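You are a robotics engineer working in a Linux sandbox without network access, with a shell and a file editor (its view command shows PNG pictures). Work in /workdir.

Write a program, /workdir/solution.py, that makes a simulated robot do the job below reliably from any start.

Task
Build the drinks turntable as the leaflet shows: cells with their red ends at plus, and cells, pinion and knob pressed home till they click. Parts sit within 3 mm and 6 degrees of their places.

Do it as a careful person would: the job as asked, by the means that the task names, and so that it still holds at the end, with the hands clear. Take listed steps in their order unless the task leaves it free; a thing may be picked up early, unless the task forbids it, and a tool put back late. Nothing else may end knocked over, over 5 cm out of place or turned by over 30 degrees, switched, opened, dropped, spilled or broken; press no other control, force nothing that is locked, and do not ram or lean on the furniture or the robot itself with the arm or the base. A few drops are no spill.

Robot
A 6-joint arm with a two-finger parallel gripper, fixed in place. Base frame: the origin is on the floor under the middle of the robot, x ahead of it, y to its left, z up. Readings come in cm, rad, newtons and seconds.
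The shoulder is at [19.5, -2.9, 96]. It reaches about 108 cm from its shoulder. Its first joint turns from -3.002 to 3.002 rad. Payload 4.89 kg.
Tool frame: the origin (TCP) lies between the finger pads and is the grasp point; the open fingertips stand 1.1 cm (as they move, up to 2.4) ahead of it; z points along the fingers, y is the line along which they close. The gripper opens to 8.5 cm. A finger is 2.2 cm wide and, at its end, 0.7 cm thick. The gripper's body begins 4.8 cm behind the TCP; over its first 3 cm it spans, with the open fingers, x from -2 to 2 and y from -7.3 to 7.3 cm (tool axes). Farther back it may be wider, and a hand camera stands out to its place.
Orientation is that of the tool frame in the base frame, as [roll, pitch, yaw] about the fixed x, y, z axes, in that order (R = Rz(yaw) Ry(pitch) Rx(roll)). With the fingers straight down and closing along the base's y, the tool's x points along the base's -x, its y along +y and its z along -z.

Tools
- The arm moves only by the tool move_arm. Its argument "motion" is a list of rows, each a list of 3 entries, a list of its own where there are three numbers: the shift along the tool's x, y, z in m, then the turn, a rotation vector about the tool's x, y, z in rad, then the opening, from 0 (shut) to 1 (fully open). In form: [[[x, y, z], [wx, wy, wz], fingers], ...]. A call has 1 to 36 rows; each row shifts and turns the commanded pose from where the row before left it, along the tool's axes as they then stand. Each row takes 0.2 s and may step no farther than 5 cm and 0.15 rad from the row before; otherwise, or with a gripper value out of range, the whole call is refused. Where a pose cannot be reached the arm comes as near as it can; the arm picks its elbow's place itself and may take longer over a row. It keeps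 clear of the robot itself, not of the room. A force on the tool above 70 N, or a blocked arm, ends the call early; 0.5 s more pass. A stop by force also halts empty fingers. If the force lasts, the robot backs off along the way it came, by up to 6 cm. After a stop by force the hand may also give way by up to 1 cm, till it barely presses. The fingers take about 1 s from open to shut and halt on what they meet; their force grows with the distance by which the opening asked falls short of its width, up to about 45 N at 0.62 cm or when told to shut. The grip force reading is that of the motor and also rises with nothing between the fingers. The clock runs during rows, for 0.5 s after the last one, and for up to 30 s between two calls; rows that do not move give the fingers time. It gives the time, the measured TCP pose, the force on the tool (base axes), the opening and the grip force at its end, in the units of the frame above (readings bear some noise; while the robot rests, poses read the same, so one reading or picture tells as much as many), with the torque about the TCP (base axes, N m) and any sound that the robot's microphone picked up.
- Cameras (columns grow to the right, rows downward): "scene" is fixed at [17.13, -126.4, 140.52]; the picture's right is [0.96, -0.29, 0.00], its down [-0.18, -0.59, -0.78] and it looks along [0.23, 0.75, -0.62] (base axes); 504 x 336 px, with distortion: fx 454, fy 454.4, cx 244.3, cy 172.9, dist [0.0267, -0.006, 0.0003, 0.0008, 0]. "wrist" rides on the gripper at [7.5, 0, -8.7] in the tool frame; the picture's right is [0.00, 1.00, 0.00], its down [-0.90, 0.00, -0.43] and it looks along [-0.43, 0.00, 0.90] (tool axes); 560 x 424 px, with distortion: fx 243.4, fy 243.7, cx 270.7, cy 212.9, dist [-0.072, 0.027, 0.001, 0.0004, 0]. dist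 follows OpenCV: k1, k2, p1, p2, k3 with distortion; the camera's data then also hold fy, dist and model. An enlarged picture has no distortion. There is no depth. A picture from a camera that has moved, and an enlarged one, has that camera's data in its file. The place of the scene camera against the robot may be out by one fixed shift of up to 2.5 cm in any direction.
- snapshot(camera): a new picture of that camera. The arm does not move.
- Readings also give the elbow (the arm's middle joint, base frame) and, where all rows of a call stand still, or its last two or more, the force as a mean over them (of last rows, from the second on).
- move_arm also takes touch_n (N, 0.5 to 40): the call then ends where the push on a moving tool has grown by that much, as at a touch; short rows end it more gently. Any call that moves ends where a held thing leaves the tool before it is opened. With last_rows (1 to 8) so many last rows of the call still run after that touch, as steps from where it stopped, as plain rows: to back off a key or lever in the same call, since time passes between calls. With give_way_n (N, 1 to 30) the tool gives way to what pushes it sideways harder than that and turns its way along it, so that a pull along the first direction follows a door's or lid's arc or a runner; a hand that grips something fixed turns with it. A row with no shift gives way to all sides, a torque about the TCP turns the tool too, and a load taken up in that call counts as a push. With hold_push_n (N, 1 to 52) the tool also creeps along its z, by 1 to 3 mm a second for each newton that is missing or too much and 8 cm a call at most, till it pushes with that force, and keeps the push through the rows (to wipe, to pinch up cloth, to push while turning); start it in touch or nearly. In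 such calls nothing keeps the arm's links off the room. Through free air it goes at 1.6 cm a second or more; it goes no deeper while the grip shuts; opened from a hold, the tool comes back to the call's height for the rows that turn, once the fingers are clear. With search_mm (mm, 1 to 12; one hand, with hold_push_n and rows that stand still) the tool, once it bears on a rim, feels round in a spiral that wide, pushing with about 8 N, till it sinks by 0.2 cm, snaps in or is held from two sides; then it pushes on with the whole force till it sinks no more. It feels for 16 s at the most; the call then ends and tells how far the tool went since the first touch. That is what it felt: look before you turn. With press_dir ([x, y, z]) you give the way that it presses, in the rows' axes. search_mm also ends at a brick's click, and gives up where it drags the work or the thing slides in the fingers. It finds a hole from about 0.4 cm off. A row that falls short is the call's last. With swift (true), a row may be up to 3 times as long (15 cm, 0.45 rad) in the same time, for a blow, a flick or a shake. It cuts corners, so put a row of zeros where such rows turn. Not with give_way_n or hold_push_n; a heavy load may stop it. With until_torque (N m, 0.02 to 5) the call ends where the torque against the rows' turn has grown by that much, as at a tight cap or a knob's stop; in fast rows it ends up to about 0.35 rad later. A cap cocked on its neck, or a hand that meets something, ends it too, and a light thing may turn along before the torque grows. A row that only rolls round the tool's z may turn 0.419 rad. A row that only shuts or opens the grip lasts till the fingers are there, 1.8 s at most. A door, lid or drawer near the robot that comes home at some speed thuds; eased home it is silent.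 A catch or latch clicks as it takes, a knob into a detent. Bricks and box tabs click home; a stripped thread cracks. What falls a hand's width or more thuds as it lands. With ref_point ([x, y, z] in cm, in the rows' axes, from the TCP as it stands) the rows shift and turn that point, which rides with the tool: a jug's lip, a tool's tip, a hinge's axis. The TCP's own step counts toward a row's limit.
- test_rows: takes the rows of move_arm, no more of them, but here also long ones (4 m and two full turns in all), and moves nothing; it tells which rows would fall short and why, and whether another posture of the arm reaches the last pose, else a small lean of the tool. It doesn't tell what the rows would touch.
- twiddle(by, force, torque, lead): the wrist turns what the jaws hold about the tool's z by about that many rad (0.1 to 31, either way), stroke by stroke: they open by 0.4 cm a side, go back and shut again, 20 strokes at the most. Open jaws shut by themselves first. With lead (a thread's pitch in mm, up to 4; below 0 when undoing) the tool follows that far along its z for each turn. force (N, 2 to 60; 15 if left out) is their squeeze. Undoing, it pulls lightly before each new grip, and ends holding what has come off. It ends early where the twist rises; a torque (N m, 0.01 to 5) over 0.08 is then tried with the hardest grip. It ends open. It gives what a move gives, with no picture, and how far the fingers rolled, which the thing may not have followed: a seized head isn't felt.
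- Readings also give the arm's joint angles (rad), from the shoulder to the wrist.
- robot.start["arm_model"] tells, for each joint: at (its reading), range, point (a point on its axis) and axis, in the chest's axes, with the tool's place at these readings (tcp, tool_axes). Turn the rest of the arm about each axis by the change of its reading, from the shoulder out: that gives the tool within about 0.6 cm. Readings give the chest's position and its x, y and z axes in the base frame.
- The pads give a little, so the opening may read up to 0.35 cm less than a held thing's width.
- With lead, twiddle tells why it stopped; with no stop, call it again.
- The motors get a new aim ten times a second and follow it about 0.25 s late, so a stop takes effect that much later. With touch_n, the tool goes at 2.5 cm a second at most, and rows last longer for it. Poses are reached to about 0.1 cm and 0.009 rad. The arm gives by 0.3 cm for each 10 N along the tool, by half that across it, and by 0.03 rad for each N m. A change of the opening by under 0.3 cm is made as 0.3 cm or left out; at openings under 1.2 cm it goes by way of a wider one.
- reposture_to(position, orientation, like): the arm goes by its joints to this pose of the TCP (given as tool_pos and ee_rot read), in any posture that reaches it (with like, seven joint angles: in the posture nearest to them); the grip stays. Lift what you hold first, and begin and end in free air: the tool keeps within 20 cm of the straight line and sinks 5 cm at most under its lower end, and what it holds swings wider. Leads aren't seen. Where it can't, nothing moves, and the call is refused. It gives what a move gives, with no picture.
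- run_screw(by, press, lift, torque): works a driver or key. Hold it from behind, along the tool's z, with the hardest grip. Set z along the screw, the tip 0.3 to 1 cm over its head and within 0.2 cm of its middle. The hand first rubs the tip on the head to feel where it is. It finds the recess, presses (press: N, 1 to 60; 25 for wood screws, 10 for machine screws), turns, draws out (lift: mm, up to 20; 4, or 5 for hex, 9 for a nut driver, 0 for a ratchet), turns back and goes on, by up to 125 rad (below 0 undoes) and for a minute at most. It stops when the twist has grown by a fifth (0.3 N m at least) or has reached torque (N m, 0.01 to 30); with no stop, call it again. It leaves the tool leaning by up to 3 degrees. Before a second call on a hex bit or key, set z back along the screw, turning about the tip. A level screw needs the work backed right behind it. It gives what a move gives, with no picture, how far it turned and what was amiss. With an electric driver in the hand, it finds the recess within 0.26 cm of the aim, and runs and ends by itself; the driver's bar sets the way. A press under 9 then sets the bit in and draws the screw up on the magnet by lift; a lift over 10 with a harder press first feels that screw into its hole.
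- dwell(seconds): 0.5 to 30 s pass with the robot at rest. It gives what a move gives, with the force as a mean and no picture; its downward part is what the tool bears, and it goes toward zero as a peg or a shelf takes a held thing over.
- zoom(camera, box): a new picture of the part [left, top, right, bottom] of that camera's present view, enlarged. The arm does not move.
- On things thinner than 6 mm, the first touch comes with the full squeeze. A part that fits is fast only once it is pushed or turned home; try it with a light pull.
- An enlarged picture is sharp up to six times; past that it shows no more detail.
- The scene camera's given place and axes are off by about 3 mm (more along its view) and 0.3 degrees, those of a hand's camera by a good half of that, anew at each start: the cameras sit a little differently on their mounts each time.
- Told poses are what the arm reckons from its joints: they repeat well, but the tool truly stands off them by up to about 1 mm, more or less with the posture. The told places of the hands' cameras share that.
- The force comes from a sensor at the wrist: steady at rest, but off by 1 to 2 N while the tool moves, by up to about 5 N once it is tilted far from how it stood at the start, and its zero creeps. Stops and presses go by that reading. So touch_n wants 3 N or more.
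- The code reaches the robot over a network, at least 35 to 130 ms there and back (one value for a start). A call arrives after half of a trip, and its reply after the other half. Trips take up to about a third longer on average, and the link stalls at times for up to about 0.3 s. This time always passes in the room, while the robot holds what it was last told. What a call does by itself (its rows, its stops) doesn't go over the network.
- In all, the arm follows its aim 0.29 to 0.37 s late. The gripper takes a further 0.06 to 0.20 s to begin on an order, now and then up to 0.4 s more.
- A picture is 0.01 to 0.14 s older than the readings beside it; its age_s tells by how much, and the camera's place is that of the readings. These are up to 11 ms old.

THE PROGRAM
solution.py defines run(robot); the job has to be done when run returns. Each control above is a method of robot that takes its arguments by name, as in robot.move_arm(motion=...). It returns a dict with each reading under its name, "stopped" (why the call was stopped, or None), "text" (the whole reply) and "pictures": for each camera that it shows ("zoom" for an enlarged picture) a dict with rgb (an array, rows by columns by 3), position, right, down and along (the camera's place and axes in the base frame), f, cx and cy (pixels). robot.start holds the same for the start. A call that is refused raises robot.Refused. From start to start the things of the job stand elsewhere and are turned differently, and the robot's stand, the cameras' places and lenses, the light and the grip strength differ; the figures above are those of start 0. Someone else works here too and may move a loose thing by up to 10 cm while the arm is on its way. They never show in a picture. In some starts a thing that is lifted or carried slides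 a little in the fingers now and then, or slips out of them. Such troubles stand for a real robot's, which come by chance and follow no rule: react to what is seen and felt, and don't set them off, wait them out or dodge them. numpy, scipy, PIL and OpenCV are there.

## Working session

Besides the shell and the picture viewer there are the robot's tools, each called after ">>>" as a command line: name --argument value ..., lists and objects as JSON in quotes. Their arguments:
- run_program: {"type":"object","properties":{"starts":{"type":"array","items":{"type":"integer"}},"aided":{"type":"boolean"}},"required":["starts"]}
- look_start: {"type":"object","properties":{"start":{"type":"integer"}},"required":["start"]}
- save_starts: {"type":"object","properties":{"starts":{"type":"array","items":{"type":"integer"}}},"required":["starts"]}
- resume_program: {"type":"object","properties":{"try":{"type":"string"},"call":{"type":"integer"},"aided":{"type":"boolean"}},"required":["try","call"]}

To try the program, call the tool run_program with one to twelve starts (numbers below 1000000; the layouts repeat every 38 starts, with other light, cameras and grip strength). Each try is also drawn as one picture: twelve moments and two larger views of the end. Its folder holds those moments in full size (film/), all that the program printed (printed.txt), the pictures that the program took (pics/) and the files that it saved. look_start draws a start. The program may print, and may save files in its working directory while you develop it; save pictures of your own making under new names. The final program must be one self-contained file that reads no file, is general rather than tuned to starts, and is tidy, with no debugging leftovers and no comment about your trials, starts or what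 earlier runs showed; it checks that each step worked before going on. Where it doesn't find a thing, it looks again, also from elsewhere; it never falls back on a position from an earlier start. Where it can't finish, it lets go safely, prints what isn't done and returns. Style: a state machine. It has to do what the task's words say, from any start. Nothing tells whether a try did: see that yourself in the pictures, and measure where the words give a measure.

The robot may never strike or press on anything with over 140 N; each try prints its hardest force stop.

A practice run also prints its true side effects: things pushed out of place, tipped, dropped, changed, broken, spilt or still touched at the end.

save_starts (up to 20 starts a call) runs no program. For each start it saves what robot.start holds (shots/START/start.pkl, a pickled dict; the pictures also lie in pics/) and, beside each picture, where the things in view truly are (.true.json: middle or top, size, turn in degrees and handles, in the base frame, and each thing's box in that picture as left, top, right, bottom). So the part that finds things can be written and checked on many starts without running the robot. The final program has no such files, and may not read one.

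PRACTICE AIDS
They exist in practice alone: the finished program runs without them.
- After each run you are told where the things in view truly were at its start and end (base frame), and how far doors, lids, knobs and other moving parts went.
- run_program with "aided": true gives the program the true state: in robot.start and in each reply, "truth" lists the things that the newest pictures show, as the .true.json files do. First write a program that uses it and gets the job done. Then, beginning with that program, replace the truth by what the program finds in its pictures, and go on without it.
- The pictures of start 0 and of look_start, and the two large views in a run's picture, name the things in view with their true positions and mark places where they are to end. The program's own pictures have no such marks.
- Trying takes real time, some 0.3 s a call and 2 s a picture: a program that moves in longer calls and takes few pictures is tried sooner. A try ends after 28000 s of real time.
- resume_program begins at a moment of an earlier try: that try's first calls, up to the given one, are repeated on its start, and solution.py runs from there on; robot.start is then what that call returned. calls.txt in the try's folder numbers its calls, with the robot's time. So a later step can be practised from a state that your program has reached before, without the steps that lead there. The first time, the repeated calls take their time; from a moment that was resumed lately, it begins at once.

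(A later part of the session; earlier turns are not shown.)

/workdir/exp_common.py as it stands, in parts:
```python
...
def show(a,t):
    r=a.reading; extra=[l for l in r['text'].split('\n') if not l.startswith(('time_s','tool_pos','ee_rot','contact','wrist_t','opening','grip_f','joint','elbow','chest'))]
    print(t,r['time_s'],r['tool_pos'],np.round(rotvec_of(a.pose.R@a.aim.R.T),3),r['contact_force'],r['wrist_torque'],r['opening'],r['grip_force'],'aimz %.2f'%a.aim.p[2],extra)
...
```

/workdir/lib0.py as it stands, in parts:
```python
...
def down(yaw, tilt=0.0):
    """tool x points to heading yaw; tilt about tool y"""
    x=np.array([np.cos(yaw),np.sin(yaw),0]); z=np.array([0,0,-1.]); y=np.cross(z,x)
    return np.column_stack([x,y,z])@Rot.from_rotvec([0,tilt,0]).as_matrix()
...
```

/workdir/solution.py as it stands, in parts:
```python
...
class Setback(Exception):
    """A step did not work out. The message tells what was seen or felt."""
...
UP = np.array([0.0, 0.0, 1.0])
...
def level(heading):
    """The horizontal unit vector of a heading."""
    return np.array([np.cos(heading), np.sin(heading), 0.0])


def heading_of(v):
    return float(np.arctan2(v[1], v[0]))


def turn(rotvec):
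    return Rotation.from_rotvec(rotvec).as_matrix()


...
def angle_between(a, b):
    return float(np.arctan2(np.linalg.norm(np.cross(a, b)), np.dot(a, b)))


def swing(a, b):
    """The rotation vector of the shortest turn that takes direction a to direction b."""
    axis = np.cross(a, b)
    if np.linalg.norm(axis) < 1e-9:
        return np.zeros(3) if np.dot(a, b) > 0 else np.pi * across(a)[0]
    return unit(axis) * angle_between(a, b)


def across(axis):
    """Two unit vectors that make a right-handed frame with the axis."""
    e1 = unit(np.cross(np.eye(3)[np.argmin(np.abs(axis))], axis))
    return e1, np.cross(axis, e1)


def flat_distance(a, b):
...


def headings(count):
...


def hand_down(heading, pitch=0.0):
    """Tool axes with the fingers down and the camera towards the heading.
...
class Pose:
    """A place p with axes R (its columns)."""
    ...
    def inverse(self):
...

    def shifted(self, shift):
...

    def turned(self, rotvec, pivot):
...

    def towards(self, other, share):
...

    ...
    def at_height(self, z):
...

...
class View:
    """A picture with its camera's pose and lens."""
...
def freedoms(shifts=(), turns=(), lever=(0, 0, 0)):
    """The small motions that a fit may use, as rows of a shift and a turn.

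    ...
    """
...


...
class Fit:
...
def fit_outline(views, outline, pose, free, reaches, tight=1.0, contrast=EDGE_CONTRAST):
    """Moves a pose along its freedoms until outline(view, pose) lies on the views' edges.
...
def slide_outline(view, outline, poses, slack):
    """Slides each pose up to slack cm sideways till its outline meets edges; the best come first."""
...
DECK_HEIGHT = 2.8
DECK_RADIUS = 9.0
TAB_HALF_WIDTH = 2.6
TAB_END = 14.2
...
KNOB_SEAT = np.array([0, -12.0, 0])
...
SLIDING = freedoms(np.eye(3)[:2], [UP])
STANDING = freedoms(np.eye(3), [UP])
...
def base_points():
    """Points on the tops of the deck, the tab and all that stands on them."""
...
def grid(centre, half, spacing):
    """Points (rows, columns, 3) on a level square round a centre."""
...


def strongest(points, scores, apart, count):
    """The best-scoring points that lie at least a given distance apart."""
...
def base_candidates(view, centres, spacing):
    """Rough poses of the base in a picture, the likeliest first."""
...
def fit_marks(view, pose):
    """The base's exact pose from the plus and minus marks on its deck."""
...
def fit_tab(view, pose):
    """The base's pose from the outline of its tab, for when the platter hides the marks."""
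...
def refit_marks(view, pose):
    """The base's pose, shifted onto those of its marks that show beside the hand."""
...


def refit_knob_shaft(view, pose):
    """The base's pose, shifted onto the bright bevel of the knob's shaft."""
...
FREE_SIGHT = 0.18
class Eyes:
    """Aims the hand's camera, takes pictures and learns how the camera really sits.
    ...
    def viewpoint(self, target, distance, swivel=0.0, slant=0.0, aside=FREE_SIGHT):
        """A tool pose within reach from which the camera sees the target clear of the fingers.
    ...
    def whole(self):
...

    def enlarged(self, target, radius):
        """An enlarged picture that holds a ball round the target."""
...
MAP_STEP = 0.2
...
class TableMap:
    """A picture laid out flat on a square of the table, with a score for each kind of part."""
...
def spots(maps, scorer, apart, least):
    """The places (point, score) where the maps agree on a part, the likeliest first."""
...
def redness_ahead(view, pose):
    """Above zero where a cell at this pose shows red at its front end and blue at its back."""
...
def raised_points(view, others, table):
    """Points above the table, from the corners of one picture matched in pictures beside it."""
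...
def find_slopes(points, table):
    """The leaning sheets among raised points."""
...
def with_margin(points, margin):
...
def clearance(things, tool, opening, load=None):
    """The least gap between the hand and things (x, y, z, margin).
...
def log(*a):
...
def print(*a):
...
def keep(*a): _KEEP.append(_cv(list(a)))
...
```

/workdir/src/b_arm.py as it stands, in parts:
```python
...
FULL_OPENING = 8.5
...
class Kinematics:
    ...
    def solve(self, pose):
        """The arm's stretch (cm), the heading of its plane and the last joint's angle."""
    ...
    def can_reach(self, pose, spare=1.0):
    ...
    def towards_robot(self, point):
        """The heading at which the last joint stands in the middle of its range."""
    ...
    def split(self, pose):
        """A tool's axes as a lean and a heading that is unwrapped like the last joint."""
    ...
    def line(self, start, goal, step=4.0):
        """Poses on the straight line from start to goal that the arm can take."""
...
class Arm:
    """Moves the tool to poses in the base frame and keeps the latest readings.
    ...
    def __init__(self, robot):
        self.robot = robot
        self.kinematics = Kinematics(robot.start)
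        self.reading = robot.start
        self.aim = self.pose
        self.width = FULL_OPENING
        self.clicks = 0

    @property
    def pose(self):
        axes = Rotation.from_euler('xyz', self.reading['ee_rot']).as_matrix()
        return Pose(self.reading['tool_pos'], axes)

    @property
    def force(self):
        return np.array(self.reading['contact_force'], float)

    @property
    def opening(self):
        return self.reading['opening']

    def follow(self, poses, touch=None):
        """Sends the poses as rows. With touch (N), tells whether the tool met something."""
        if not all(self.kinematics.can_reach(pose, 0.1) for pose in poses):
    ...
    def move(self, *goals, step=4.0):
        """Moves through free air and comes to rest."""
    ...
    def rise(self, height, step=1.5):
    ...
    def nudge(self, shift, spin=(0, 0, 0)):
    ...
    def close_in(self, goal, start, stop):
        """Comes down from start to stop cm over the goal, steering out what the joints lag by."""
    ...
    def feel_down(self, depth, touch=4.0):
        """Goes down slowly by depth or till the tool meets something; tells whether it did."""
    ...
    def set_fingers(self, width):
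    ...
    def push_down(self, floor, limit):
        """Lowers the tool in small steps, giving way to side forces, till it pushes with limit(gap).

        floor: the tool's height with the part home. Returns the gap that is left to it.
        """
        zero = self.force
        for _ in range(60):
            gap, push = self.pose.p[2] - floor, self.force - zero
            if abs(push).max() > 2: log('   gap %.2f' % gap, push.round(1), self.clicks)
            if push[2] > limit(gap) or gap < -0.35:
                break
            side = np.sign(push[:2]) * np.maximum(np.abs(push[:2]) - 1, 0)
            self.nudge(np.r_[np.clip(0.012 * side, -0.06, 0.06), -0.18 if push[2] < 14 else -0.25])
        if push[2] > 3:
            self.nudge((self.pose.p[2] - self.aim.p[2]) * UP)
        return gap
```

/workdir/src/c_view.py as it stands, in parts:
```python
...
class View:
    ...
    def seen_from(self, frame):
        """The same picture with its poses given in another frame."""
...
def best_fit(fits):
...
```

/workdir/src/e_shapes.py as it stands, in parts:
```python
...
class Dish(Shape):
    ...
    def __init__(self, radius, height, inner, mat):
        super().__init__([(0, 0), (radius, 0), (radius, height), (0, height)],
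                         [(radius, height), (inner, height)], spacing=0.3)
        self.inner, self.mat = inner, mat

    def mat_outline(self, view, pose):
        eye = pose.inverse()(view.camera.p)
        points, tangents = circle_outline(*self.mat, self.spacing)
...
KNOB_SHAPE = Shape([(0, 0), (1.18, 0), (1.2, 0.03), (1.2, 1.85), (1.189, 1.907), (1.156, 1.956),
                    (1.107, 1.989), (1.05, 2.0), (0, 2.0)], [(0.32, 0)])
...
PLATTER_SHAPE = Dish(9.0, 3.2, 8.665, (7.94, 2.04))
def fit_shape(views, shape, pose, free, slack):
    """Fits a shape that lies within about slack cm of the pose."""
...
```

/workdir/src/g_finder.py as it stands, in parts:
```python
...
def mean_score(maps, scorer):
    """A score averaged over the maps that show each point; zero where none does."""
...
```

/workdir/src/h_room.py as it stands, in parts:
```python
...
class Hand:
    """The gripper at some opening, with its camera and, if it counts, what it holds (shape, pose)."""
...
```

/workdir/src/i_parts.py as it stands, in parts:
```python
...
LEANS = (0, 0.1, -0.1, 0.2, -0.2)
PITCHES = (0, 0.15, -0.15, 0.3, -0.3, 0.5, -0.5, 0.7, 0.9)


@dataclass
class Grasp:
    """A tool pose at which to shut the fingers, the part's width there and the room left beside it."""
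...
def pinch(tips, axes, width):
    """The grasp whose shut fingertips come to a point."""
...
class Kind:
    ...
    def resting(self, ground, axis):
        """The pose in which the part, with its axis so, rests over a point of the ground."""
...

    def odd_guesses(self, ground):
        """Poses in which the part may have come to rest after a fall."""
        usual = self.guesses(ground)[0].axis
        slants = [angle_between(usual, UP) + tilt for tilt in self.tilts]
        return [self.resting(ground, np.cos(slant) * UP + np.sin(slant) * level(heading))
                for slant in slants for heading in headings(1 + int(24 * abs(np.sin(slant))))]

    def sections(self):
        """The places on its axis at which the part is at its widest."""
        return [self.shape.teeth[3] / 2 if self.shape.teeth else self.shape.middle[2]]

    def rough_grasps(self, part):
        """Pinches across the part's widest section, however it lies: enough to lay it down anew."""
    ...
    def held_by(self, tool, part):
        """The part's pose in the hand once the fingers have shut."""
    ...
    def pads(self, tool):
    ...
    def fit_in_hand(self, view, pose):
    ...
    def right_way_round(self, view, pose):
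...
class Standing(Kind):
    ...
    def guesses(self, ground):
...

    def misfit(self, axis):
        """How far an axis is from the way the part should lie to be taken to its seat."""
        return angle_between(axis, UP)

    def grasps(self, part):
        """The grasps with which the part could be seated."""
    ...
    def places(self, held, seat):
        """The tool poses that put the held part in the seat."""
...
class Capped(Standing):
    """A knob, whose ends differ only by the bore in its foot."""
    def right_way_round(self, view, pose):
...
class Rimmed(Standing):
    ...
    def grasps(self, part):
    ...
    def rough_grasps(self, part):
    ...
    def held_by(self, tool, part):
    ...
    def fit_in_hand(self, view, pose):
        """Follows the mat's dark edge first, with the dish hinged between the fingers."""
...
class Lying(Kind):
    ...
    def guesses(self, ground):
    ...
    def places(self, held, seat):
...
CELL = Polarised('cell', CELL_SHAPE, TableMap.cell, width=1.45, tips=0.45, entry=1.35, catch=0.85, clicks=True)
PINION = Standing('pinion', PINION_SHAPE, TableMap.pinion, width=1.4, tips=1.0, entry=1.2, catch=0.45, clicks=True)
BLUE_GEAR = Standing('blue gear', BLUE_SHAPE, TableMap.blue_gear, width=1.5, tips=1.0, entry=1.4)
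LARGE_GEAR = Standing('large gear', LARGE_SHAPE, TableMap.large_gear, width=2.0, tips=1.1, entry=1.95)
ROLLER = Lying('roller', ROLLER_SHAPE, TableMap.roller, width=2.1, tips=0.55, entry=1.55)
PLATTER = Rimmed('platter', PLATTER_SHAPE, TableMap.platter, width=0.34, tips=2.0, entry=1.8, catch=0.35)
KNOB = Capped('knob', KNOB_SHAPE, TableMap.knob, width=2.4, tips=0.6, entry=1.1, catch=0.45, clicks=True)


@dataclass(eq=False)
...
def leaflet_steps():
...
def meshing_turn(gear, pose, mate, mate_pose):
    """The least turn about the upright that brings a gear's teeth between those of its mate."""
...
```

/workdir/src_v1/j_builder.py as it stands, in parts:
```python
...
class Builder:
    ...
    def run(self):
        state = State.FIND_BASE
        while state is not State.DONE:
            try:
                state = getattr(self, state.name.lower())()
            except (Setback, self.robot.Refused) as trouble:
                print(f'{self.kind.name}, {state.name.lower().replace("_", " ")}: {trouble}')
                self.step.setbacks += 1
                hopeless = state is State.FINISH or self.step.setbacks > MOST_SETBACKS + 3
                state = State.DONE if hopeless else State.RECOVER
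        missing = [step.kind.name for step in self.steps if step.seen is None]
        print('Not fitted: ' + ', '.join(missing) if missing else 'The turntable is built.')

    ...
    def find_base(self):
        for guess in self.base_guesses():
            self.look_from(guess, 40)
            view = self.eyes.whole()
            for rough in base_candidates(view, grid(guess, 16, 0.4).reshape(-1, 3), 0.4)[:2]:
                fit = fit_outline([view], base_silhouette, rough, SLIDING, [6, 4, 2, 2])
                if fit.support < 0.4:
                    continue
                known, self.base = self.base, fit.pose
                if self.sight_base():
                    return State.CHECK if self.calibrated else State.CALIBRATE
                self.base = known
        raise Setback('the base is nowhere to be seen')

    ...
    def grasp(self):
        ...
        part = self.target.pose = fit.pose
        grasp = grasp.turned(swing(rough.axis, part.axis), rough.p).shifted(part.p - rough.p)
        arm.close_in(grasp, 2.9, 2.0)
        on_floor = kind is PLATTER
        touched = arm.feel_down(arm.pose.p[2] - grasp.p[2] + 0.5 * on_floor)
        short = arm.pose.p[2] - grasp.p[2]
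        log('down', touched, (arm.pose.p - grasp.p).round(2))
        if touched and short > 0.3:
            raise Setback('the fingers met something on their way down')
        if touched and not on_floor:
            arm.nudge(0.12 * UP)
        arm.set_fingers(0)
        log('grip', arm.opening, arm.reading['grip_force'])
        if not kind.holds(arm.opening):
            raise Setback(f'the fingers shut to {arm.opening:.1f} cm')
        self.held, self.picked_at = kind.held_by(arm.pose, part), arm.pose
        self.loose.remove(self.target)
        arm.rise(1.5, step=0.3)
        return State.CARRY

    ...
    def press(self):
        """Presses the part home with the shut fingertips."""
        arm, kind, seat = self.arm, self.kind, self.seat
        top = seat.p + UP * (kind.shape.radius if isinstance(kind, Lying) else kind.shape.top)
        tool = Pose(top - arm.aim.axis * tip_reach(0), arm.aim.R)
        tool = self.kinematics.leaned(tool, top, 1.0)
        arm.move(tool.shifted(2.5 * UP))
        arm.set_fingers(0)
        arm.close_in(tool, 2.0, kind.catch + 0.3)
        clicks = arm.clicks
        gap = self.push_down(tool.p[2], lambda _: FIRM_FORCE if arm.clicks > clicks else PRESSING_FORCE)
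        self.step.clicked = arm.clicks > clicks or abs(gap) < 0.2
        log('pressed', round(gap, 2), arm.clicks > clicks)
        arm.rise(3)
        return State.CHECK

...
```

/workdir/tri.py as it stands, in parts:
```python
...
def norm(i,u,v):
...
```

```bash
cd /workdir && cat src_v1/i_parts.py dev_tail.py summ.py devtools.py mkcore.sh
```

```text
# ---------------------------------------------------------------- the kinds of part and their seats

LEANS = (0, 0.1, -0.1, 0.2, -0.2)


@dataclass(eq=False)
class Kind:
    """A kind of part.

    width: its thickness between the fingers. tips: where on it the fingertips go.
    entry: how far above its seat it first meets the base. catch: from how far above
    its seat it may need a push. clicks: whether it has to be pressed home.
    """

    name: str
    shape: Shape
    scorer: object
    width: float
    tips: float
    entry: float
    catch: float = 0.3
    clicks: bool = False
    pace = 4.0

    def holds(self, opening):
        return self.width - min(0.45, 0.6 * self.width) < opening < self.width + 0.3

    def tool_at(self, tips, axes):
        return Pose(tips - axes[:, 2] * tip_reach(self.width), axes)

    def aligned(self, axes, held, seat):
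        """The tool pose, with axes near the given ones, that puts the held part in the seat."""
        axis = axes @ held.axis
        axes = turn(swing(axis, seat.axis * np.sign(axis @ seat.axis))) @ axes
        return Pose(seat.p - axes @ held.p, axes)

    def held_by(self, grasp, part):
        """The part's pose in the hand once the fingers have shut."""
        return grasp.inverse() @ part

    def pads(self, tool):
        return tool([0, 0, tip_reach(self.width) - 0.5])

    def fit_in_hand(self, view, pose):
        fit = fit_shape([view], self.shape, pose, freedoms(np.eye(3)), 0.2)
        tilted = fit_shape([view], self.shape, fit.pose, freedoms(np.eye(3), [view.tool.R[:, 1]]), 0.1)
        return tilted if tilted.support > fit.support + 0.1 else fit

    def right_way_round(self, view, pose):
        return True


class Standing(Kind):
    """Stands on its foot and goes onto an upright shaft."""

    def guesses(self, ground):
        return [Pose(ground)]

    def grasps(self, part):
        for heading, pitch in itertools.product(headings(24), LEANS):
            tips = part.p + part.axis * (self.tips + FINGER_HALF_WIDTH * abs(pitch))
            yield self.tool_at(tips, turn(swing(UP, part.axis)) @ hand_down(heading, pitch))

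    def places(self, held, seat):
        return [self.aligned(hand_down(heading), held, seat) for heading in headings(24)]


class Rimmed(Standing):
    """A wide dish that is pinched by its rim, with one fingertip down on its floor."""

    pace = 1.5

    def grasps(self, part):
        radius = self.shape.radius - self.width / 2
        for heading, side, lean in itertools.product(headings(36), (1, -1), np.arange(0, 0.2, 0.03)):
            axes = turn(swing(UP, part.axis) + lean * level(heading + np.pi / 2)) @ hand_down(heading + side * np.pi / 2)
            yield self.tool_at(part.p + turn(swing(UP, part.axis)) @ (radius * level(heading) + self.tips * UP), axes)

    def held_by(self, grasp, part):
        pads = self.pads(grasp)
        sag = 0.035 * unit(np.cross(UP, part.p - pads))
        return grasp.inverse() @ part.turned(swing(part.axis, -grasp.axis) + sag, pads)

    def fit_in_hand(self, view, pose):
        """Follows the mat's dark edge first, with the dish hinged between the fingers."""
        shape, pads, (x, y, z) = self.shape, self.pads(view.tool), view.tool.R.T
        fits = []
        for guess in (pose.turned(sag * x, pads) for sag in (0, 0.03, -0.03)):
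            for shifts, turns, reaches in (([], [x, z], [12, 6]), ([z], [x, y, z], [6, 3])):
                free = freedoms(shifts, turns, guess.p - pads)
                guess = fit_outline([view], shape.mat_outline, guess, free, reaches, contrast=0.06).pose
            fits.append(fit_outline([view], shape.outline, guess, freedoms(np.eye(3), [x, y]), [3, 3, 2, 2]))
        return max(fits, key=lambda fit: fit.support)


class Lying(Kind):
    """Lies on its side and is pinched across its middle."""

    offsets = (0, 0.35, -0.35)
    directions = (1, -1)

    def guesses(self, ground):
        centre = ground + (self.shape.radius + 0.3) * UP
        return [along_axis(centre, level(heading)) for heading in headings(48)[:48 // len(self.directions)]]

    def grasps(self, part):
        for side, roll, pitch, offset in itertools.product((1, -1), LEANS, LEANS, self.offsets):
            x = side * part.axis
            axes = hand_down(heading_of(x), np.arcsin(x[2])) @ turn([roll, 0, 0]) @ turn([0, pitch, 0])
            yield self.tool_at(part.p + offset * part.axis + self.tips * axes[:, 2], axes)

    def places(self, held, seat):
        side = np.sign(held.axis[0])
        return [self.aligned(hand_down(heading_of(side * direction * seat.axis)), held, seat)
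                .turned(roll * seat.axis, seat.p) for direction in self.directions for roll in LEANS]


class Polarised(Lying):
    """A cell, which goes in only one way round."""

    offsets = (0,)
    directions = (1,)

    def right_way_round(self, view, pose):
        return redness_ahead(view, pose) > 0.05


CELL = Polarised('cell', CELL_SHAPE, TableMap.cell, width=1.45, tips=0.45, entry=1.35, catch=0.85, clicks=True)
PINION = Standing('brass pinion', PINION_SHAPE, TableMap.pinion, width=1.4, tips=1.0, entry=1.2, catch=0.45,
                  clicks=True)
BLUE_GEAR = Standing('blue gear', BLUE_SHAPE, TableMap.blue_gear, width=1.5, tips=1.0, entry=1.4)
LARGE_GEAR = Standing('large gear', LARGE_SHAPE, TableMap.large_gear, width=2.0, tips=1.1, entry=1.95)
ROLLER = Lying('roller', ROLLER_SHAPE, TableMap.roller, width=2.1, tips=0.55, entry=1.55)
PLATTER = Rimmed('platter', PLATTER_SHAPE, TableMap.platter, width=0.34, tips=2.0, entry=1.8, catch=0.35)
KNOB = Standing('knob', KNOB_SHAPE, TableMap.knob, width=2.4, tips=0.6, entry=1.1, catch=0.45, clicks=True)
KINDS = (CELL, PINION, BLUE_GEAR, LARGE_GEAR, ROLLER, PLATTER, KNOB)


@dataclass(eq=False)
class Step:
    """One part to be fitted. The seat, and the pose in which it was seen there, are in the base's frame."""

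    kind: Kind
    seat: Pose
    clicked: bool = False
    seen: Pose = None
    setbacks: int = 0


def leaflet_steps():
    return ([Step(CELL, along_axis([0, y, 1.05], [1, 0, 0])) for y in (4.7, -4.7)]
            + [Step(PINION, Pose([6.0, 0, 0])), Step(BLUE_GEAR, Pose([3.5, 0, 0])), Step(LARGE_GEAR, Pose([0, 0, 0]))]
            + [Step(ROLLER, along_axis(6.8 * level(h) + 1.6 * UP, level(h))) for h in headings(4) + np.pi / 4]
            + [Step(PLATTER, Pose([0, 0, 1.0])), Step(KNOB, Pose(KNOB_SEAT))])


@dataclass(eq=False)
class Spot:
    """Where a loose part seems to lie, and how surely."""

    kind: Kind
    pose: Pose
    score: float


def loose_parts(maps, kinds):
    found = []
    for kind in kinds:
        for ground, score in spots(maps, kind.scorer, max(2.2, kind.shape.radius), 0.25):
            guesses = kind.guesses(ground)
            if kind is CELL:
                guesses.sort(key=lambda pose: -sum(max(redness_ahead(m.view, pose), 0) for m in maps))
            found.append(Spot(kind, guesses[0], score))
    return found


def meshing_turn(gear, pose, mate, mate_pose):
    """The least turn about the upright that brings a gear's teeth between those of its mate."""
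    line = heading_of(pose.p - mate_pose.p)
    phase = (mate_pose.heading - line) * mate.teeth[0] + (pose.heading - line - np.pi) * gear.teeth[0]
    return wrap(np.pi - phase) / gear.teeth[0]


# ---- development only
import pickle as _pickle, time as _time
_LOG = open('log.txt', 'w'); _KEEP = []; _B = []
def log(*a):
    import builtins
    builtins.print('%6.1f' % (_B[0].arm.reading['time_s'] if _B else 0), *a, file=_LOG, flush=True)
_print = print
def print(*a):
    _print(*a); log('!!', *a)
def _cv(x):
    if isinstance(x, View): return ('View', {k: _cv(v) for k, v in x.__dict__.items() if k not in ('tones', 'brightness', 'smooth')})
    if isinstance(x, Pose): return ('Pose', x.p, x.R)
    if isinstance(x, dict): return {k: _cv(v) for k, v in x.items()}
    if isinstance(x, (list, tuple)): return [_cv(v) for v in x]
    return x
def keep(*a): _KEEP.append(_cv(list(a)))
def run(robot):
    b = Builder(robot); _B.append(b)
    try: b.run()
    finally: _pickle.dump(_KEEP, open('save.pkl', 'wb'))
import sys,glob,re,numpy as np
for d in sorted(glob.glob(f'runs/{sys.argv[1]}_start*'),key=lambda d:int(d.split('start')[1])):
    L=open(d+'/log.txt').read().splitlines(); out=[]; kind=''
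    num=lambda s:np.array([float(x) for x in re.findall(r'-?\d+\.?\d*(?:e[-+]\d+)?',s)])
    for l in L:
        w=l.split()
        if w[1]=='identify': kind=w[2]
        if '!!' in l: out.append(l.strip())
        if w[1]=='in':
            br=re.findall(r'\[(.*?)\]',l); p,a,was=map(num,br[:3]); sup=float(w[-2])
            if np.linalg.norm(p-was)>(0.45 if kind=='turntable' or kind=='platter' else 0.22) or sup<0.66 or sorted(abs(a))[1]>0.06: out.append(f'{w[0]} {kind} hand d={(p-was).round(2)} ax={a} sup={sup}')
        if w[1]=='seated':
            m=re.search(r'miss (\S+) tilt (\S+) (\S+)',l)
            if float(m[1])>0.2 or float(m[2])>3 or float(m[3])<0.8: out.append(l.strip())
        if w[1]=='confirm' and (float(w[-2])<0.65 or np.abs(num(re.findall(r'\[(.*?)\]',l)[0])).max()>0.12): out.append(kind+' '+l.strip())
        if w[1]=='hover':
            m=re.findall(r'\] (\d\.\d+)',l)
            if float(m[-1])<0.7 or float(m[0])<0.5: out.append(kind+' '+l.strip())
        if w[1]=='grasp' and float(w[2])>1.5: out.append(kind+' '+l.strip())
        if w[1]=='calibrated' and float(w[-1])>0.6: out.append(l.strip())
    print('==',d.split('/')[1]); 
    for o in out[:int(sys.argv[2]) if len(sys.argv)>2 else 14]: print('   ',o[:170])
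from core import *
import pickle,json
def start(i): return pickle.load(open(f'/workdir/shots/{i}/start.pkl','rb'))
def truth(i):
    T={};seen=set()
    for c in ('scene','wrist'):
        for t in json.load(open(f'/workdir/shots/{i%38}/pics/000_{c}.true.json'))['things']:
            k=(t['name'],tuple(t['centre']))
            if k not in seen: seen.add(k); T.setdefault(t['name'],[]).append(t)
    return T
def truebase(i):
    b=truth(i)['turntable base'][0]; y=np.radians(b['yaw']); B=flat_pose(np.array(b['centre'])+2.6*level(y+np.pi/2),y); B.p[2]=76.8; return B
def overlay(view,pose,outline,k=1,im=None,col=(0,255,0)):
    if im is None: im=cv2.resize(view.rgb,None,fx=k,fy=k,interpolation=cv2.INTER_CUBIC)
    for u in view.project(pose(outline[0])):
        if np.abs(u).max()<5000: cv2.circle(im,(int(((u[0]+.5)*k-.5)*16),int(((u[1]+.5)*k-.5)*16)),10,col,-1,cv2.LINE_AA,4)
    return im

def load(path):
    def cv(x):
        if isinstance(x,tuple) and x[0]=='View':
            v=View.__new__(View); v.__dict__.update(cv(x[1])); return v
        if isinstance(x,tuple) and x[0]=='Pose': return Pose(x[1],x[2])
        if isinstance(x,dict): return {k:cv(v) for k,v in x.items()}
        if isinstance(x,list): return [cv(v) for v in x]
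        return x
    return cv(pickle.load(open(path,'rb')))
from mont import mont
cd /workdir; python3 - <<'P'
import glob
open('core.py','w').write('\n\n'.join(open(f).read().strip('\n')+'\n' for f in ['src/head.py']+sorted(glob.glob('src/[a-y]_*.py'))))
P
```

View /workdir/start0/pics/000_scene.png

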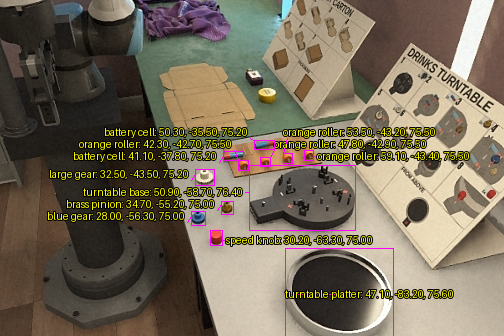

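```bash
cd /workdir && cat runs/02[02]_start*/log.txt | grep -E "inserted" | awk '{print $3}' | sort -n | uniq -c | tr '\n' ';'; echo; cat runs/02[02]_start*/log.txt | grep -E "pressed" ; cat runs/02[02]_start*/log.txt | grep seated | grep -oE "miss [0-9.]+" | sort | uniq -c | tr '\n' ';'; echo; grep -B3 -A12 "left the tool" runs/022_start14/log.txt | cut -c1-200 | head -40; cat runs/022_start*/log.txt | grep identify | awk '{print $3}' | sort | uniq -c; grep -h survey runs/022_start*/log.txt | cut -c1-20,100-600 | head -20
```

```text
      1 -0.33;      1 -0.24;      2 -0.23;      1 -0.21;      2 -0.17;      2 -0.15;      4 -0.14;      2 -0.13;      3 -0.12;      1 -0.11;      1 -0.1;      2 -0.09;      2 -0.08;      3 -0.07;      2 -0.06;      2 -0.05;      6 -0.04;      5 -0.03;     18 -0.02;     21 -0.01;      8 -0.0;      7 0.0;     19 0.01;     12 0.02;      6 0.03;      3 0.04;      3 0.05;      3 0.06;      2 0.07;      2 0.1;      1 0.11;      1 0.12;      1 0.13;      1 0.14;      1 0.15;      1 0.16;      2 0.2;      1 0.97;
 237.2 pressed -0.06 True
 696.4 pressed -0.17 True
 693.2 pressed -0.03 True
      3 miss 0.01;     10 miss 0.02;     15 miss 0.03;     26 miss 0.04;     24 miss 0.05;     26 miss 0.06;     26 miss 0.07;     24 miss 0.08;     28 miss 0.09;     22 miss 0.10;     22 miss 0.11;     10 miss 0.12;      5 miss 0.13;      5 miss 0.14;      7 miss 0.15;      3 miss 0.16;      4 miss 0.17;      3 miss 0.18;      2 miss 0.19;      1 miss 0.20;      2 miss 0.21;      3 miss 0.22;      1 miss 0.23;      1 miss 0.24;      1 miss 0.26;      1 miss 0.27;      3 miss 0.30;      2 miss 0.39;
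 122.5 hover [ 67.96 -33.24  74.61] 0.93 [ 67.9  -33.24  74.74] [0.973 0.232 0.006] 1.0
 130.0 down False [ 0.02 -0.    0.01]
 131.9 grip 1.45 41.8
 136.4 !! cell, carry: stopped in row 8: the held thing left the tool; the commanded pose is now the measured one
 147.1 seated cell [-0.06 -4.72  1.22] miss 0.18 tilt 13.7 0.38 342
 152.3 identify cell [ 57.6 -61.   77.9] 0.25 None
 152.3 !! cell, find part: the part is not where it was looked for
 161.8 seated cell [-0.06 -4.74  1.27] miss 0.23 tilt 10.7 0.35 321
 167.0 identify cell [ 57.6 -61.   77.9] 0.25 None
 167.0 !! cell, find part: the part is not where it was looked for
 176.5 seated cell [-0.07 -4.73  1.25] miss 0.21 tilt 13.2 0.39 339
 181.8 identify cell [ 57.6 -61.   77.9] 0.25 None
 181.8 !! cell, find part: the part is not where it was looked for
 191.2 seated cell [-0.06 -4.77  1.33] miss 0.30 tilt 3.3 0.38 333
 195.7 !! Not fitted: cell, brass pinion, blue gear, large gear, roller, roller, roller, roller, platter, knob
     10 blue
     10 brass
     27 cell
      9 knob
      9 large
      9 platter
     36 roller
  51.1 survey [(arra, ('cell', 0.76), ('brass pinion', 0.87), ('blue gear', 0.89), ('large gear', 0.89), ('roller', 0.76), ('roller', 0.75), ('roller', 0.73), ('roller', 0.7), ('platter', 0.77), ('knob', 0.92)]
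  50.5 survey [(arra ('cell', 0.82), ('brass pinion', 0.67), ('brass pinion', 0.49), ('blue gear', 0.89), ('large gear', 0.59), ('roller', 0.72), ('roller', 0.71), ('roller', 0.7), ('roller', 0.62), ('platter', 0.73), ('knob', 0.91)]
  51.4 survey [(arra, ('cell', 0.87), ('brass pinion', 0.87), ('blue gear', 0.62), ('large gear', 0.84), ('large gear', 0.47), ('roller', 0.79), ('roller', 0.75), ('roller', 0.74), ('roller', 0.73), ('platter', 0.81), ('knob', 0.85), ('knob', 0.59)]
  52.6 survey [(arra'cell', 0.77), ('brass pinion', 0.69), ('brass pinion', 0.54), ('brass pinion', 0.45), ('blue gear', 0.6), ('large gear', 0.85), ('large gear', 0.58), ('roller', 0.82), ('roller', 0.82), ('roller', 0.8), ('roller', 0.8), ('platter', 0.74), ('knob', 0.92)]
  50.0 survey [(arra, ('cell', 0.78), ('brass pinion', 0.8), ('blue gear', 0.81), ('large gear', 0.79), ('large gear', 0.48), ('roller', 0.81), ('roller', 0.8), ('roller', 0.79), ('roller', 0.76), ('platter', 0.71), ('knob', 0.92)]
  51.1 survey [(arra, ('cell', 0.78), ('brass pinion', 0.63), ('blue gear', 0.82), ('large gear', 0.85), ('roller', 0.82), ('roller', 0.81), ('roller', 0.8), ('roller', 0.79), ('platter', 0.77), ('knob', 0.93)]
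  51.4 survey [(arra, ('cell', 0.84), ('brass pinion', 0.81), ('blue gear', 0.69), ('large gear', 0.82), ('roller', 0.78), ('roller', 0.77), ('roller', 0.77), ('roller', 0.76), ('platter', 0.75), ('knob', 0.88)]
  51.8 survey [(arra, ('cell', 0.84), ('brass pinion', 0.84), ('blue gear', 0.62), ('blue gear', 0.47), ('large gear', 0.84), ('roller', 0.81), ('roller', 0.78), ('roller', 0.77), ('roller', 0.76), ('platter', 0.8), ('knob', 0.94)]
  52.1 survey [(arra, ('cell', 0.82), ('brass pinion', 0.63), ('blue gear', 0.79), ('large gear', 0.87), ('large gear', 0.48), ('roller', 0.83), ('roller', 0.83), ('roller', 0.81), ('roller', 0.77), ('platter', 0.72), ('knob', 0.91)]
  50.3 survey [(arra, ('cell', 0.87), ('brass pinion', 0.5), ('blue gear', 0.78), ('large gear', 0.88), ('large gear', 0.47), ('roller', 0.81), ('roller', 0.81), ('roller', 0.79), ('roller', 0.79), ('platter', 0.69), ('knob', 0.94)]
```

```bash
cd /workdir && grep -B6 -E "inserted -0.(33|2[134])" runs/02[02]_start*/log.txt | cut -c1-170
python3 - <<'P'
import re
s=open('src/i_parts.py').read()
s=s.replace('''    @property
    def opening(self):
        return self.width + self.room
''','''    @property
    def opening(self):
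        return self.width + self.room

    def holds(self, opening):
        """Whether fingers that have shut to this opening have the part between them."""
        return self.width - min(0.45, 0.6 * self.width) < opening < self.width + 0.3
''')
s=s.replace('''    def odd_guesses(self, ground):''','''    def misfit(self, axis):
        """How far an axis is from the way the part should lie to be taken to its seat."""
        return angle_between(axis, self.righted(axis))

    def odd_guesses(self, ground):''')
s=s.replace('''    def misfit(self, axis):
        """How far an axis is from the way the part should lie to be taken to its seat."""
        return angle_between(axis, UP)
''','''    def righted(self, axis):
        return UP
''')
s=s.replace('''    def misfit(self, axis):
        return abs(angle_between(axis, UP) - np.pi / 2)
''','''    def righted(self, axis):
        return level(heading_of(axis))
''')
s=s.replace('''    def aligned(self, axes, held, seat):''','''    def laying_axes(self, held, hand, heading):
        """The tool axes with which the hand lays the held part down most nearly as it should lie."""
        options = []
        for pitch in PITCHES:
            axes = hand_down(heading, pitch)
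            axis = axes @ held.axis
            axes = turn(swing(axis, self.righted(axis)) * min(1, 0.15 / (self.misfit(axis) + 1e-9))) @ axes
            if hand.hang(axes) < -np.min(held(self.shape.points) @ axes[2]):
                options.append(axes)
        return min(options, key=lambda axes: self.misfit(axes @ held.axis), default=None)

    def aligned(self, axes, held, seat):''')
s=s.replace('''KNOB = Capped('knob', KNOB_SHAPE, TableMap.knob, width=2.4, tips=0.6, entry=1.1, catch=0.45, clicks=True)
''','''KNOB = Capped('knob', KNOB_SHAPE, TableMap.knob, width=2.4, tips=0.6, entry=1.1, catch=0.45, clicks=True)
KINDS = (CELL, PINION, BLUE_GEAR, LARGE_GEAR, ROLLER, PLATTER, KNOB)
''')
s=s.replace('''    setbacks: int = 0


def leaflet''','''    setbacks: int = 0

    def fits(self, pose, lift=0.0):
        """Whether a part at this pose sits in the seat, or up to lift cm above it."""
        middle = self.kind.shape.middle
        miss = pose(middle) - self.seat(middle)
        miss[2] -= np.clip(miss[2], 0, lift)
        tilt = angle_between(pose.axis, self.seat.axis)
        return np.linalg.norm(miss) < SEAT_TOLERANCE and tilt < TILT_TOLERANCE + lift / 3


def leaflet''')
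s=s.replace('''PITCHES = (0, 0.15, -0.15, 0.3, -0.3, 0.5, -0.5, 0.7, 0.9)
''','''PITCHES = (0, 0.15, -0.15, 0.3, -0.3, 0.5, -0.5, 0.7, 0.9)
SEAT_TOLERANCE = 0.33
TILT_TOLERANCE = np.radians(6)
''')
open('src/i_parts.py','w').write(s)

s=open('src/e_shapes.py').read()
s=s.replace('''        self.inner, self.mat = inner, mat
''','''        self.inner, self.mat = inner, mat
        x, y, z = self.points.T
        z[(z > mat[1]) & (np.hypot(x, y) < inner)] = mat[1]
''')
open('src/e_shapes.py','w').write(s)

s=open('src/b_arm.py').read()
s=s.replace('''            side = np.sign(push[:2])''','''            side = np.sign(push[:2])''')
open('src/b_arm.py','w').write(s)
P
rm src/j_builder.py
cat > src/j_bench.py <<'E'
# ---------------------------------------------------------------- what is known of the table

USUAL_TABLE_HEIGHT = 74.0


@dataclass(eq=False)
class Spot:
    """Where a loose part seems to lie, and how surely."""

    kind: Kind
    pose: Pose
    score: float

    @property
    def middle(self):
        return self.pose(self.kind.shape.middle)


class Bench:
    """What is known of the base, the fitted parts, the loose ones and all else on the table.

    target: the spot of the part at hand. held: that part's pose in the fingers, while they hold it.
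    tried: spots that were of no use. free: (point, room) of places where a part could be laid down.
    """

    def __init__(self):
        self.steps = leaflet_steps()
        self.base = None
        self.slopes = []
        self.fixtures = np.zeros((0, 4))
        self.loose = []
        self.tried = []
        self.free = []
        self.target = None
        self.held = None

    @property
    def table(self):
        return USUAL_TABLE_HEIGHT if self.base is None else self.base.p[2] - DECK_HEIGHT

    @property
    def fitted(self):
        return [step for step in self.steps if step.seen is not None]

    def wanted(self, kind):
        return sum(step.kind is kind and step.seen is None for step in self.steps)

    def on_base(self, points, margin=0.0):
        x, y, _ = np.moveaxis(self.base.inverse()(points), -1, 0)
        on_tab = (np.abs(x) < TAB_HALF_WIDTH + margin) & (-TAB_END - margin < y) & (y < 0)
        return on_tab | (np.hypot(x, y) < DECK_RADIUS + margin)

    def ground(self, points):
        """The points of the table, the base or the fitted platter that lie under these."""
        z = np.where(self.on_base(points), self.base.p[2], self.table)
        for step in self.fitted:
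            if step.kind is PLATTER:
                on_mat = np.linalg.norm((points - self.base.p)[..., :2], axis=-1) < DECK_RADIUS
                z = np.where(on_mat, self.base(step.seat.p)[2] + PLATTER_SHAPE.mat[1], z)
        return np.concatenate([points[..., :2], z[..., None]], axis=-1)

    def hides(self, points, eye):
        """Which of the points the base or a leaning sheet hides from the eye."""
        share = (self.base.p[2] - points[..., 2:]) / (eye[2] - points[..., 2:])
        behind_base = (share[..., 0] > 0) & self.on_base(points + share * (eye - points))
        return np.any([behind_base] + [slope.hides(points, eye) for slope in self.slopes], axis=0)

    def is_fitted(self, kind, middle):
        return any(step.kind is kind and flat_distance(self.base(step.seat.p), middle) < 1.2
                   for step in self.fitted)

    def merit(self, spot):
        return spot.score - 0.03 * max(0.0, flat_distance(spot.middle, self.base.p) - 34)

    def spots_of(self, kind):
        """The spots of a kind, the likeliest first."""
        return sorted((spot for spot in self.loose if spot.kind is kind and self.merit(spot) > 0.2),
                      key=self.merit, reverse=True)

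    def next_spot(self, kind):
        """Where to look for a part next, or None. One that has fallen on the base comes first."""
        fresh = [spot for spot in self.spots_of(kind) if not any(
            old.kind is kind and flat_distance(old.middle, spot.middle) < 1.2 for old in self.tried)]
        fallen = [spot for spot in fresh if spot.score > 0.55 and self.on_base(spot.middle)]
        return next(iter(fallen + fresh), None)

    def things(self):
        """Points (x, y, z, margin) on all that the hand should keep clear of, but for its target."""
        things = [self.fixtures]
        if self.base is not None:
            things.append(with_margin(self.base(base_points()), 0))
        things += [with_margin((self.base @ step.seat)(step.kind.shape.points), 0) for step in self.fitted]
        things += [with_margin(spot.pose(kind.shape.points), 0.15) for kind in KINDS
                   for spot in self.spots_of(kind)[:self.wanted(kind)]
                   if spot.score > 0.45 and spot is not self.target]
        return np.vstack(things)

    def note_parts(self, views, centre, half):
        """Renews the loose parts known in a square of the table from pictures of it; gives their maps."""
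        points = self.ground(grid(centre, half, MAP_STEP))
        maps = [TableMap(view, points, self.hides) for view in views]

        def in_sight(spot):
            i, j = np.round((spot.middle - centre + half)[:2] / MAP_STEP).astype(int)
            border = spot.kind.shape.size / MAP_STEP
            return border < min(i, j) and max(i, j) < len(points) - border and any(m.seen[i, j] for m in maps)

        self.loose = [spot for spot in self.loose if not in_sight(spot)]
        for kind in filter(self.wanted, KINDS):
            for ground, score in spots(maps, kind.scorer, max(2.2, kind.shape.radius), 0.25):
                spot = Spot(kind, kind.likeliest(ground, views), score)
                if in_sight(spot) and not self.is_fitted(kind, spot.middle):
                    self.loose.append(spot)
        return maps

    def note_free_places(self, maps):
        """Finds room on the bare table round the base."""
        points = maps[0].points
        bare = (mean_score(maps, TableMap.plainness) > 0) & ~self.on_base(points, 1.0)
        patches = cv2.connectedComponents(bare.astype(np.uint8), connectivity=4)[1]
        votes = np.bincount(patches[bare & self.on_base(points, 5.0)], minlength=2)
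        table = np.pad(patches == max(votes.argmax(), 1), 1).astype(np.uint8)
        room = MAP_STEP * cv2.distanceTransform(table, cv2.DIST_L2, 3)[1:-1, 1:-1]
        self.free = strongest(points[room > 2.5], room[room > 2.5], 4, 80)

    def note_fitted(self, step, pose):
        step.seen = pose
        self.target = None
        self.loose = [spot for spot in self.loose if not self.is_fitted(spot.kind, spot.middle)]

    def note_let_go(self, tool):
        """The held part has left the tool here: it should lie somewhere below."""
        kind, pose = self.target.kind, tool @ self.held
        self.target.pose = kind.resting(self.ground(pose(kind.shape.middle)), kind.righted(pose.axis))
        self.target.score = 1.0
        self.tried, self.held = [], None
E
cat > src/k_pilot.py <<'E'
# ---------------------------------------------------------------- choosing where the hand goes

CARRY_HEIGHT = 6.0


def least(options):
    """Of (cost, choice) pairs the cheapest; (inf, None) where none will do."""
    return min((option for option in options if option[0] < np.inf), key=lambda option: option[0],
               default=(np.inf, None))


class Pilot:
    """Chooses grasps and places, and takes the hand there clear of what is on the table."""

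    def __init__(self, arm, eyes, bench):
        self.arm, self.eyes, self.bench = arm, eyes, bench
        self.kinematics = arm.kinematics

    def hand(self):
        """The hand as it is now, or as wide as it is about to be."""
        if self.bench.held is None:
            return Hand(max(self.arm.opening, self.arm.width))
        return Hand(self.arm.opening, (self.bench.target.kind.shape, self.bench.held))

    def travel(self, goal):
        """Goes up, across and down to the goal, as high as it takes to keep clear."""
        start, hand, things = self.arm.aim, self.hand(), self.bench.things()
        hang = max(hand.hang(start.R), hand.hang(goal.R))
        for z in max(start.p[2], goal.p[2], self.bench.table + CARRY_HEIGHT + hang) + np.arange(0, 30, 1.5):
            way = self.kinematics.line(start.at_height(z), goal.at_height(z), 3)
            if all(hand.clearance(things, pose) > 0.8 for pose in way):
                break
        pace = self.bench.target.kind.pace if hand.load else 4.0
        self.arm.move(start.at_height(z), goal.at_height(z), goal, step=pace)

    def look_from(self, target, distance, swivel=0.0, slant=0.0, aside=FREE_SIGHT):
        """Brings the camera to see the target, from the asked side or the nearest one with room."""
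        if self.bench.held is None:
            self.arm.width = FULL_OPENING
        hand, things = self.hand(), self.bench.things()
        for farther, round_by in itertools.product((0, 5, 10, 20), (0, 0.7, -0.7, 1.4, -1.4)):
            pose = self.eyes.viewpoint(target, distance + farther, swivel + round_by, slant, aside)
            if self.kinematics.can_reach(pose) and hand.clearance(things, pose) > 1.5:
                return self.travel(pose)
        raise Setback('there is no room to look from')

    def strain(self, things, hand, tool, height):
        """How awkward a tool pose is that the hand comes down to from a height; inf if it won't do."""
        if not (self.kinematics.can_reach(tool) and self.kinematics.can_reach(tool.shifted(height * UP), 0.6)):
            return np.inf
        lean = angle_between(tool.axis, -UP)
        room = min(hand.clearance(things, tool.shifted(z * UP)) for z in ((0, 1.2, 2.4) if lean > 0.25 else (0,)))
        roll = self.kinematics.solve(tool)[2]
        return np.inf if room < 0 else 2 * max(0.0, 1 - room / 0.6) ** 2 + 6 * lean + 0.03 * roll ** 2

    def turning(self, start, goal):
        return abs(self.kinematics.split(goal)[1] - self.kinematics.split(start)[1])

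    def best_place(self, kind, held, seat, start):
        """The least awkward tool pose (strain, pose) that seats a part held so, coming from start."""
        hand, things = Hand(kind.width + 0.8), self.bench.things()
        return least((self.strain(things, hand, place, kind.entry + 1)
                      + 0.2 / kind.pace * self.turning(start, place), place) for place in kind.places(held, seat))

    def easiest(self, grasps, sequel):
        """The grasp on the target with the least strain, counting what its sequel costs; or None."""
        kind, things = self.bench.target.kind, self.bench.things()
        ground = self.bench.target.pose(kind.shape.points)[:, 2].min()
        hands, options = functools.cache(Hand), []
        for grasp, room in itertools.product(grasps, kind.rooms):
            grasp = Grasp(grasp.tool, grasp.width, room)
            hand = hands(grasp.opening)
            if grasp.tool.p[2] - hand.hang(grasp.tool.R) > ground:
                options.append((self.strain(things, hand, grasp.tool, 0) + 0.3 * (room < 1), grasp))
        best = (np.inf, None)
        for strain, grasp in sorted(options, key=lambda option: option[0]):
            if strain >= best[0] - 0.1:
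                break
            held = kind.held_by(grasp.tool, self.bench.target.pose)
            best = least([best, (strain + sequel(grasp, held), grasp)])
        log('grasp', round(best[0], 2), best[1] and (best[1].tool.p.round(1), best[1].tool.axis.round(2), best[1].opening))
        return best[1]

    def grasp_for_seat(self, seat):
        """The grasp with which the target is both taken and seated most easily, or None."""
        kind = self.bench.target.kind
        return self.easiest(kind.grasps(self.bench.target.pose),
                            lambda grasp, held: self.best_place(kind, held, seat, grasp.tool)[0])

    def grasp_for_table(self):
        """A grasp with which the target can at least be laid down better than it lies, or None."""
        kind, part = self.bench.target.kind, self.bench.target.pose

        def misfit(grasp, held):
            axes = kind.laying_axes(held, Hand(grasp.opening), 0)
            return np.inf if axes is None else 12 * max(0.0, kind.misfit(axes @ held.axis) - 0.25)

        return self.easiest(itertools.chain(kind.grasps(part), kind.rough_grasps(part)), misfit)

    def best_rest(self):
        """A tool pose that lays the held part on a free place near the base, or None."""
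        bench, kind, held = self.bench, self.bench.target.kind, self.bench.held
        hand, things = Hand(self.arm.opening + 1.3), bench.things()
        load = self.hand()
        attitudes = [kind.laying_axes(held, hand, heading) for heading in headings(12)]

        def appeal(place):
            point, room = place
            return min(room - kind.shape.size, 5) - 0.1 * flat_distance(point, self.arm.aim.p)

        for point, _ in sorted(bench.free, key=appeal, reverse=True)[:12]:
            tools = []
            for axes in (axes for axes in attitudes if axes is not None):
                middle, points = axes @ held(kind.shape.middle), held(kind.shape.points) @ axes.T
                tools.append(Pose(point - [middle[0], middle[1], points[:, 2].min()], axes))
            _, tool = least((self.strain(things, hand, tool, 3) + 0.1 * self.turning(self.arm.aim, tool), tool)
                            for tool in tools if load.clearance(things, tool) > 0.5)
            if tool:
                return tool
        return None

    def best_press(self, top):
        """The tool pose that sets the shut fingertips on a point, or None."""
        hand, things = Hand(0), self.bench.things()
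        tools = [pinch(top, hand_down(heading, pitch), 0).tool
                 for heading, pitch in itertools.product(headings(24), LEANS)]
        return least((self.strain(things, hand, tool, 3) + 0.1 * self.turning(self.arm.aim, tool), tool)
                     for tool in tools)[1]
E
cat > src/l_lookout.py <<'E'
# ---------------------------------------------------------------- finding and measuring by sight

GOOD_FIT = 0.55
SURE_FIT = 0.7
SURVEY_RADIUS = 46.0


def fit_loose(views, kind, guesses):
    """The best fit of a loose part near one of the guesses. With two views its tilt is fitted too."""
    shape, fits = kind.shape, []
    slid = (pose for pose in slide_outline(views[0], shape.plain_outline, guesses, 1.0)
            if kind.right_way_round(views[0], pose))
    for pose in itertools.islice(slid, 3 * len(views)):
        fit = fit_shape(views[:1], shape, pose, STANDING, 0.25)
        if len(views) > 1:
            fit = fit_shape(views, shape, fit.pose, freedoms(np.eye(3), across(fit.pose.axis)), 0.5)
        fits.append(fit)
    return best_fit(fit for fit in fits if fit.count and kind.right_way_round(views[0], fit.pose))


class Lookout:
    """Takes the hand's camera to the base and the parts and keeps the bench up to date."""

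    def __init__(self, robot, pilot):
        self.robot, self.pilot = robot, pilot
        self.arm, self.eyes, self.bench = pilot.arm, pilot.eyes, pilot.bench
        self.target_view = None

    # ------------------------------------------------------------ the base

    def sight_marks(self, swivel=0.0, slant=0.0):
        """Looks at the deck and renews the base's pose. Gives the view, or None without the marks."""
        base = self.bench.base
        self.pilot.look_from(base.p, 23, swivel, slant)
        view = self.eyes.enlarged(base.p, 7.8)
        fit = fit_marks(view, base)
        if fit.support < 0.6 or fit.count < 50:
            return None
        self.bench.base = fit.pose
        return view

    def sight_tab(self):
        """Renews the base's pose from its tab. Tells whether it was seen."""
        tab = self.bench.base(KNOB_SEAT)
        self.pilot.look_from(tab, 24, aside=0.05)
        fit = fit_tab(self.eyes.enlarged(tab, 4.5), self.bench.base)
        if fit.support > 0.6:
            self.bench.base = fit.pose
        return fit.support > 0.6

    def sight_base(self):
        """Renews the base's pose from what of it should show. Tells whether it was seen."""
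        return self.sight_marks() is not None if self.bench.wanted(PLATTER) else self.sight_tab()

    def base_guesses(self):
        """Places to look for the base: where it was, where the scene camera sees it, then all round."""
        if self.bench.base is not None:
            yield self.bench.base.p
        origin = self.arm.kinematics.origin * [1, 1, 0] + (self.bench.table + DECK_HEIGHT) * UP
        centres = grid(origin, 110, 1.0).reshape(-1, 3)
        centres = centres[np.abs(np.linalg.norm(centres - origin, axis=1) - 70) < 35]
        scene = View(self.robot.snapshot(camera='scene')['pictures']['scene'])
        yield from (pose.p for pose in base_candidates(scene, centres, 1.0)[:3])
        middle = heading_of(np.array(self.robot.start['tool_pos']) - origin)
        for offset in (0, 0.3, 0.6, 0.9, 1.2, 0.45, -0.3, -0.6, -0.9, -1.2):
            yield origin + 75 * level(middle + offset)

    def find_base(self):
        """Looks in one place after another till the base is seen. Tells whether it was."""
        bench = self.bench
        for guess in self.base_guesses():
            self.pilot.look_from(guess, 40)
            view = self.eyes.whole()
            for rough in base_candidates(view, grid(guess, 16, 0.4).reshape(-1, 3), 0.4)[:2]:
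                fit = fit_outline([view], base_silhouette, rough, SLIDING, [6, 4, 2, 2])
                if fit.support > 0.4:
                    known, bench.base = bench.base, fit.pose
                    if self.sight_base():
                        return True
                    bench.base = known
        return False

    def calibrate(self):
        """Learns the camera's true seat from views of the deck. Tells whether they agree."""
        sightings = []
        for swivel, slant in ((0, 0), (0, 0.5), (2.1, 0), (-2.1, 0), (0, -0.25)):
            view = self.sight_marks(swivel, slant)
            if view is None:
                return False
            sightings.append((view, self.bench.base))
        self.bench.base, miss = self.eyes.calibrate(sightings)
        log('calibrated', self.bench.base.p.round(2), np.degrees(self.bench.base.heading).round(1), self.eyes.seat.p.round(2), round(miss, 2))
        return miss < 1.0

    def confirm_base(self, step):
        """With a part over its seat, sharpens the base's pose. Tells whether it is where it was."""
        base = self.bench.base
        if step.kind is KNOB:
            view = self.eyes.enlarged(base(step.seat.p) + UP, 2.0)
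            fit = refit_knob_shaft(view, base)
        else:
            view = self.eyes.enlarged(base(step.seat.p), 8.0)
            fit = refit_marks(view, base)
        log('confirm', (fit.pose.p - base.p).round(3), round(fit.support, 2), fit.count)
        keep('confirm', step.kind.name, view, fit.pose)
        if fit.support > GOOD_FIT:
            self.bench.base = fit.pose
        return fit.support > GOOD_FIT or fit.count == 0

    # ------------------------------------------------------------ the loose parts

    def survey(self, attempt):
        """Maps the table round the base; each attempt looks from elsewhere and farther out."""
        bench = self.bench
        centre = bench.base.p - DECK_HEIGHT * UP
        inward = self.arm.kinematics.towards_robot(centre) + 0.6 * attempt
        ahead, aside = level(inward), level(inward + np.pi / 2)
        views, raised = [], []
        for along in (-15, 2, 19):
            trio = []
            for shift in (0 * ahead, 5 * aside, 5 * ahead):
                self.pilot.look_from(centre + along * ahead + shift, 45, aside=0.25)
                trio.append(self.eyes.whole())
            raised.append(raised_points(trio[0], trio[1:], bench.table))
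            views += trio[:2]
        raised = np.vstack(raised)
        raised = raised[~bench.on_base(raised, 1.0)]
        bench.slopes = find_slopes(raised, bench.table)
        tall = [raised[raised[:, 2] > bench.table + 5]] + [slope.points() for slope in bench.slopes]
        bench.fixtures = with_margin(np.vstack(tall), 0.8)
        bench.note_free_places(bench.note_parts(views, centre, SURVEY_RADIUS + 4 * min(attempt, 4)))
        bench.tried = []
        log('survey', len(bench.slopes), len(bench.free), [(s.kind.name, round(s.score, 2)) for s in bench.loose if s.score > 0.45])
        keep('survey', '', views, raised, bench.base)

    def identify(self, spot, swivel):
        """Looks closely at a spot. Makes the part there the target and tells whether there is one."""
        bench, kind, shape = self.bench, spot.kind, spot.kind.shape
        aimed, distance = spot.middle, max(21, 3.1 * shape.radius)
        self.pilot.look_from(aimed, distance, swivel, aside=0.1)
        bench.note_parts([self.eyes.whole()], aimed, shape.size + 15)
        near = [other for other in bench.spots_of(kind) if flat_distance(other.middle, aimed) < 2]
        if not near:
            return False
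        spot, ground = near[0], bench.ground(near[0].middle)
        views = [self.eyes.enlarged(spot.middle, shape.size + 1.3)]
        fit = fit_loose(views, kind, kind.guesses(ground))
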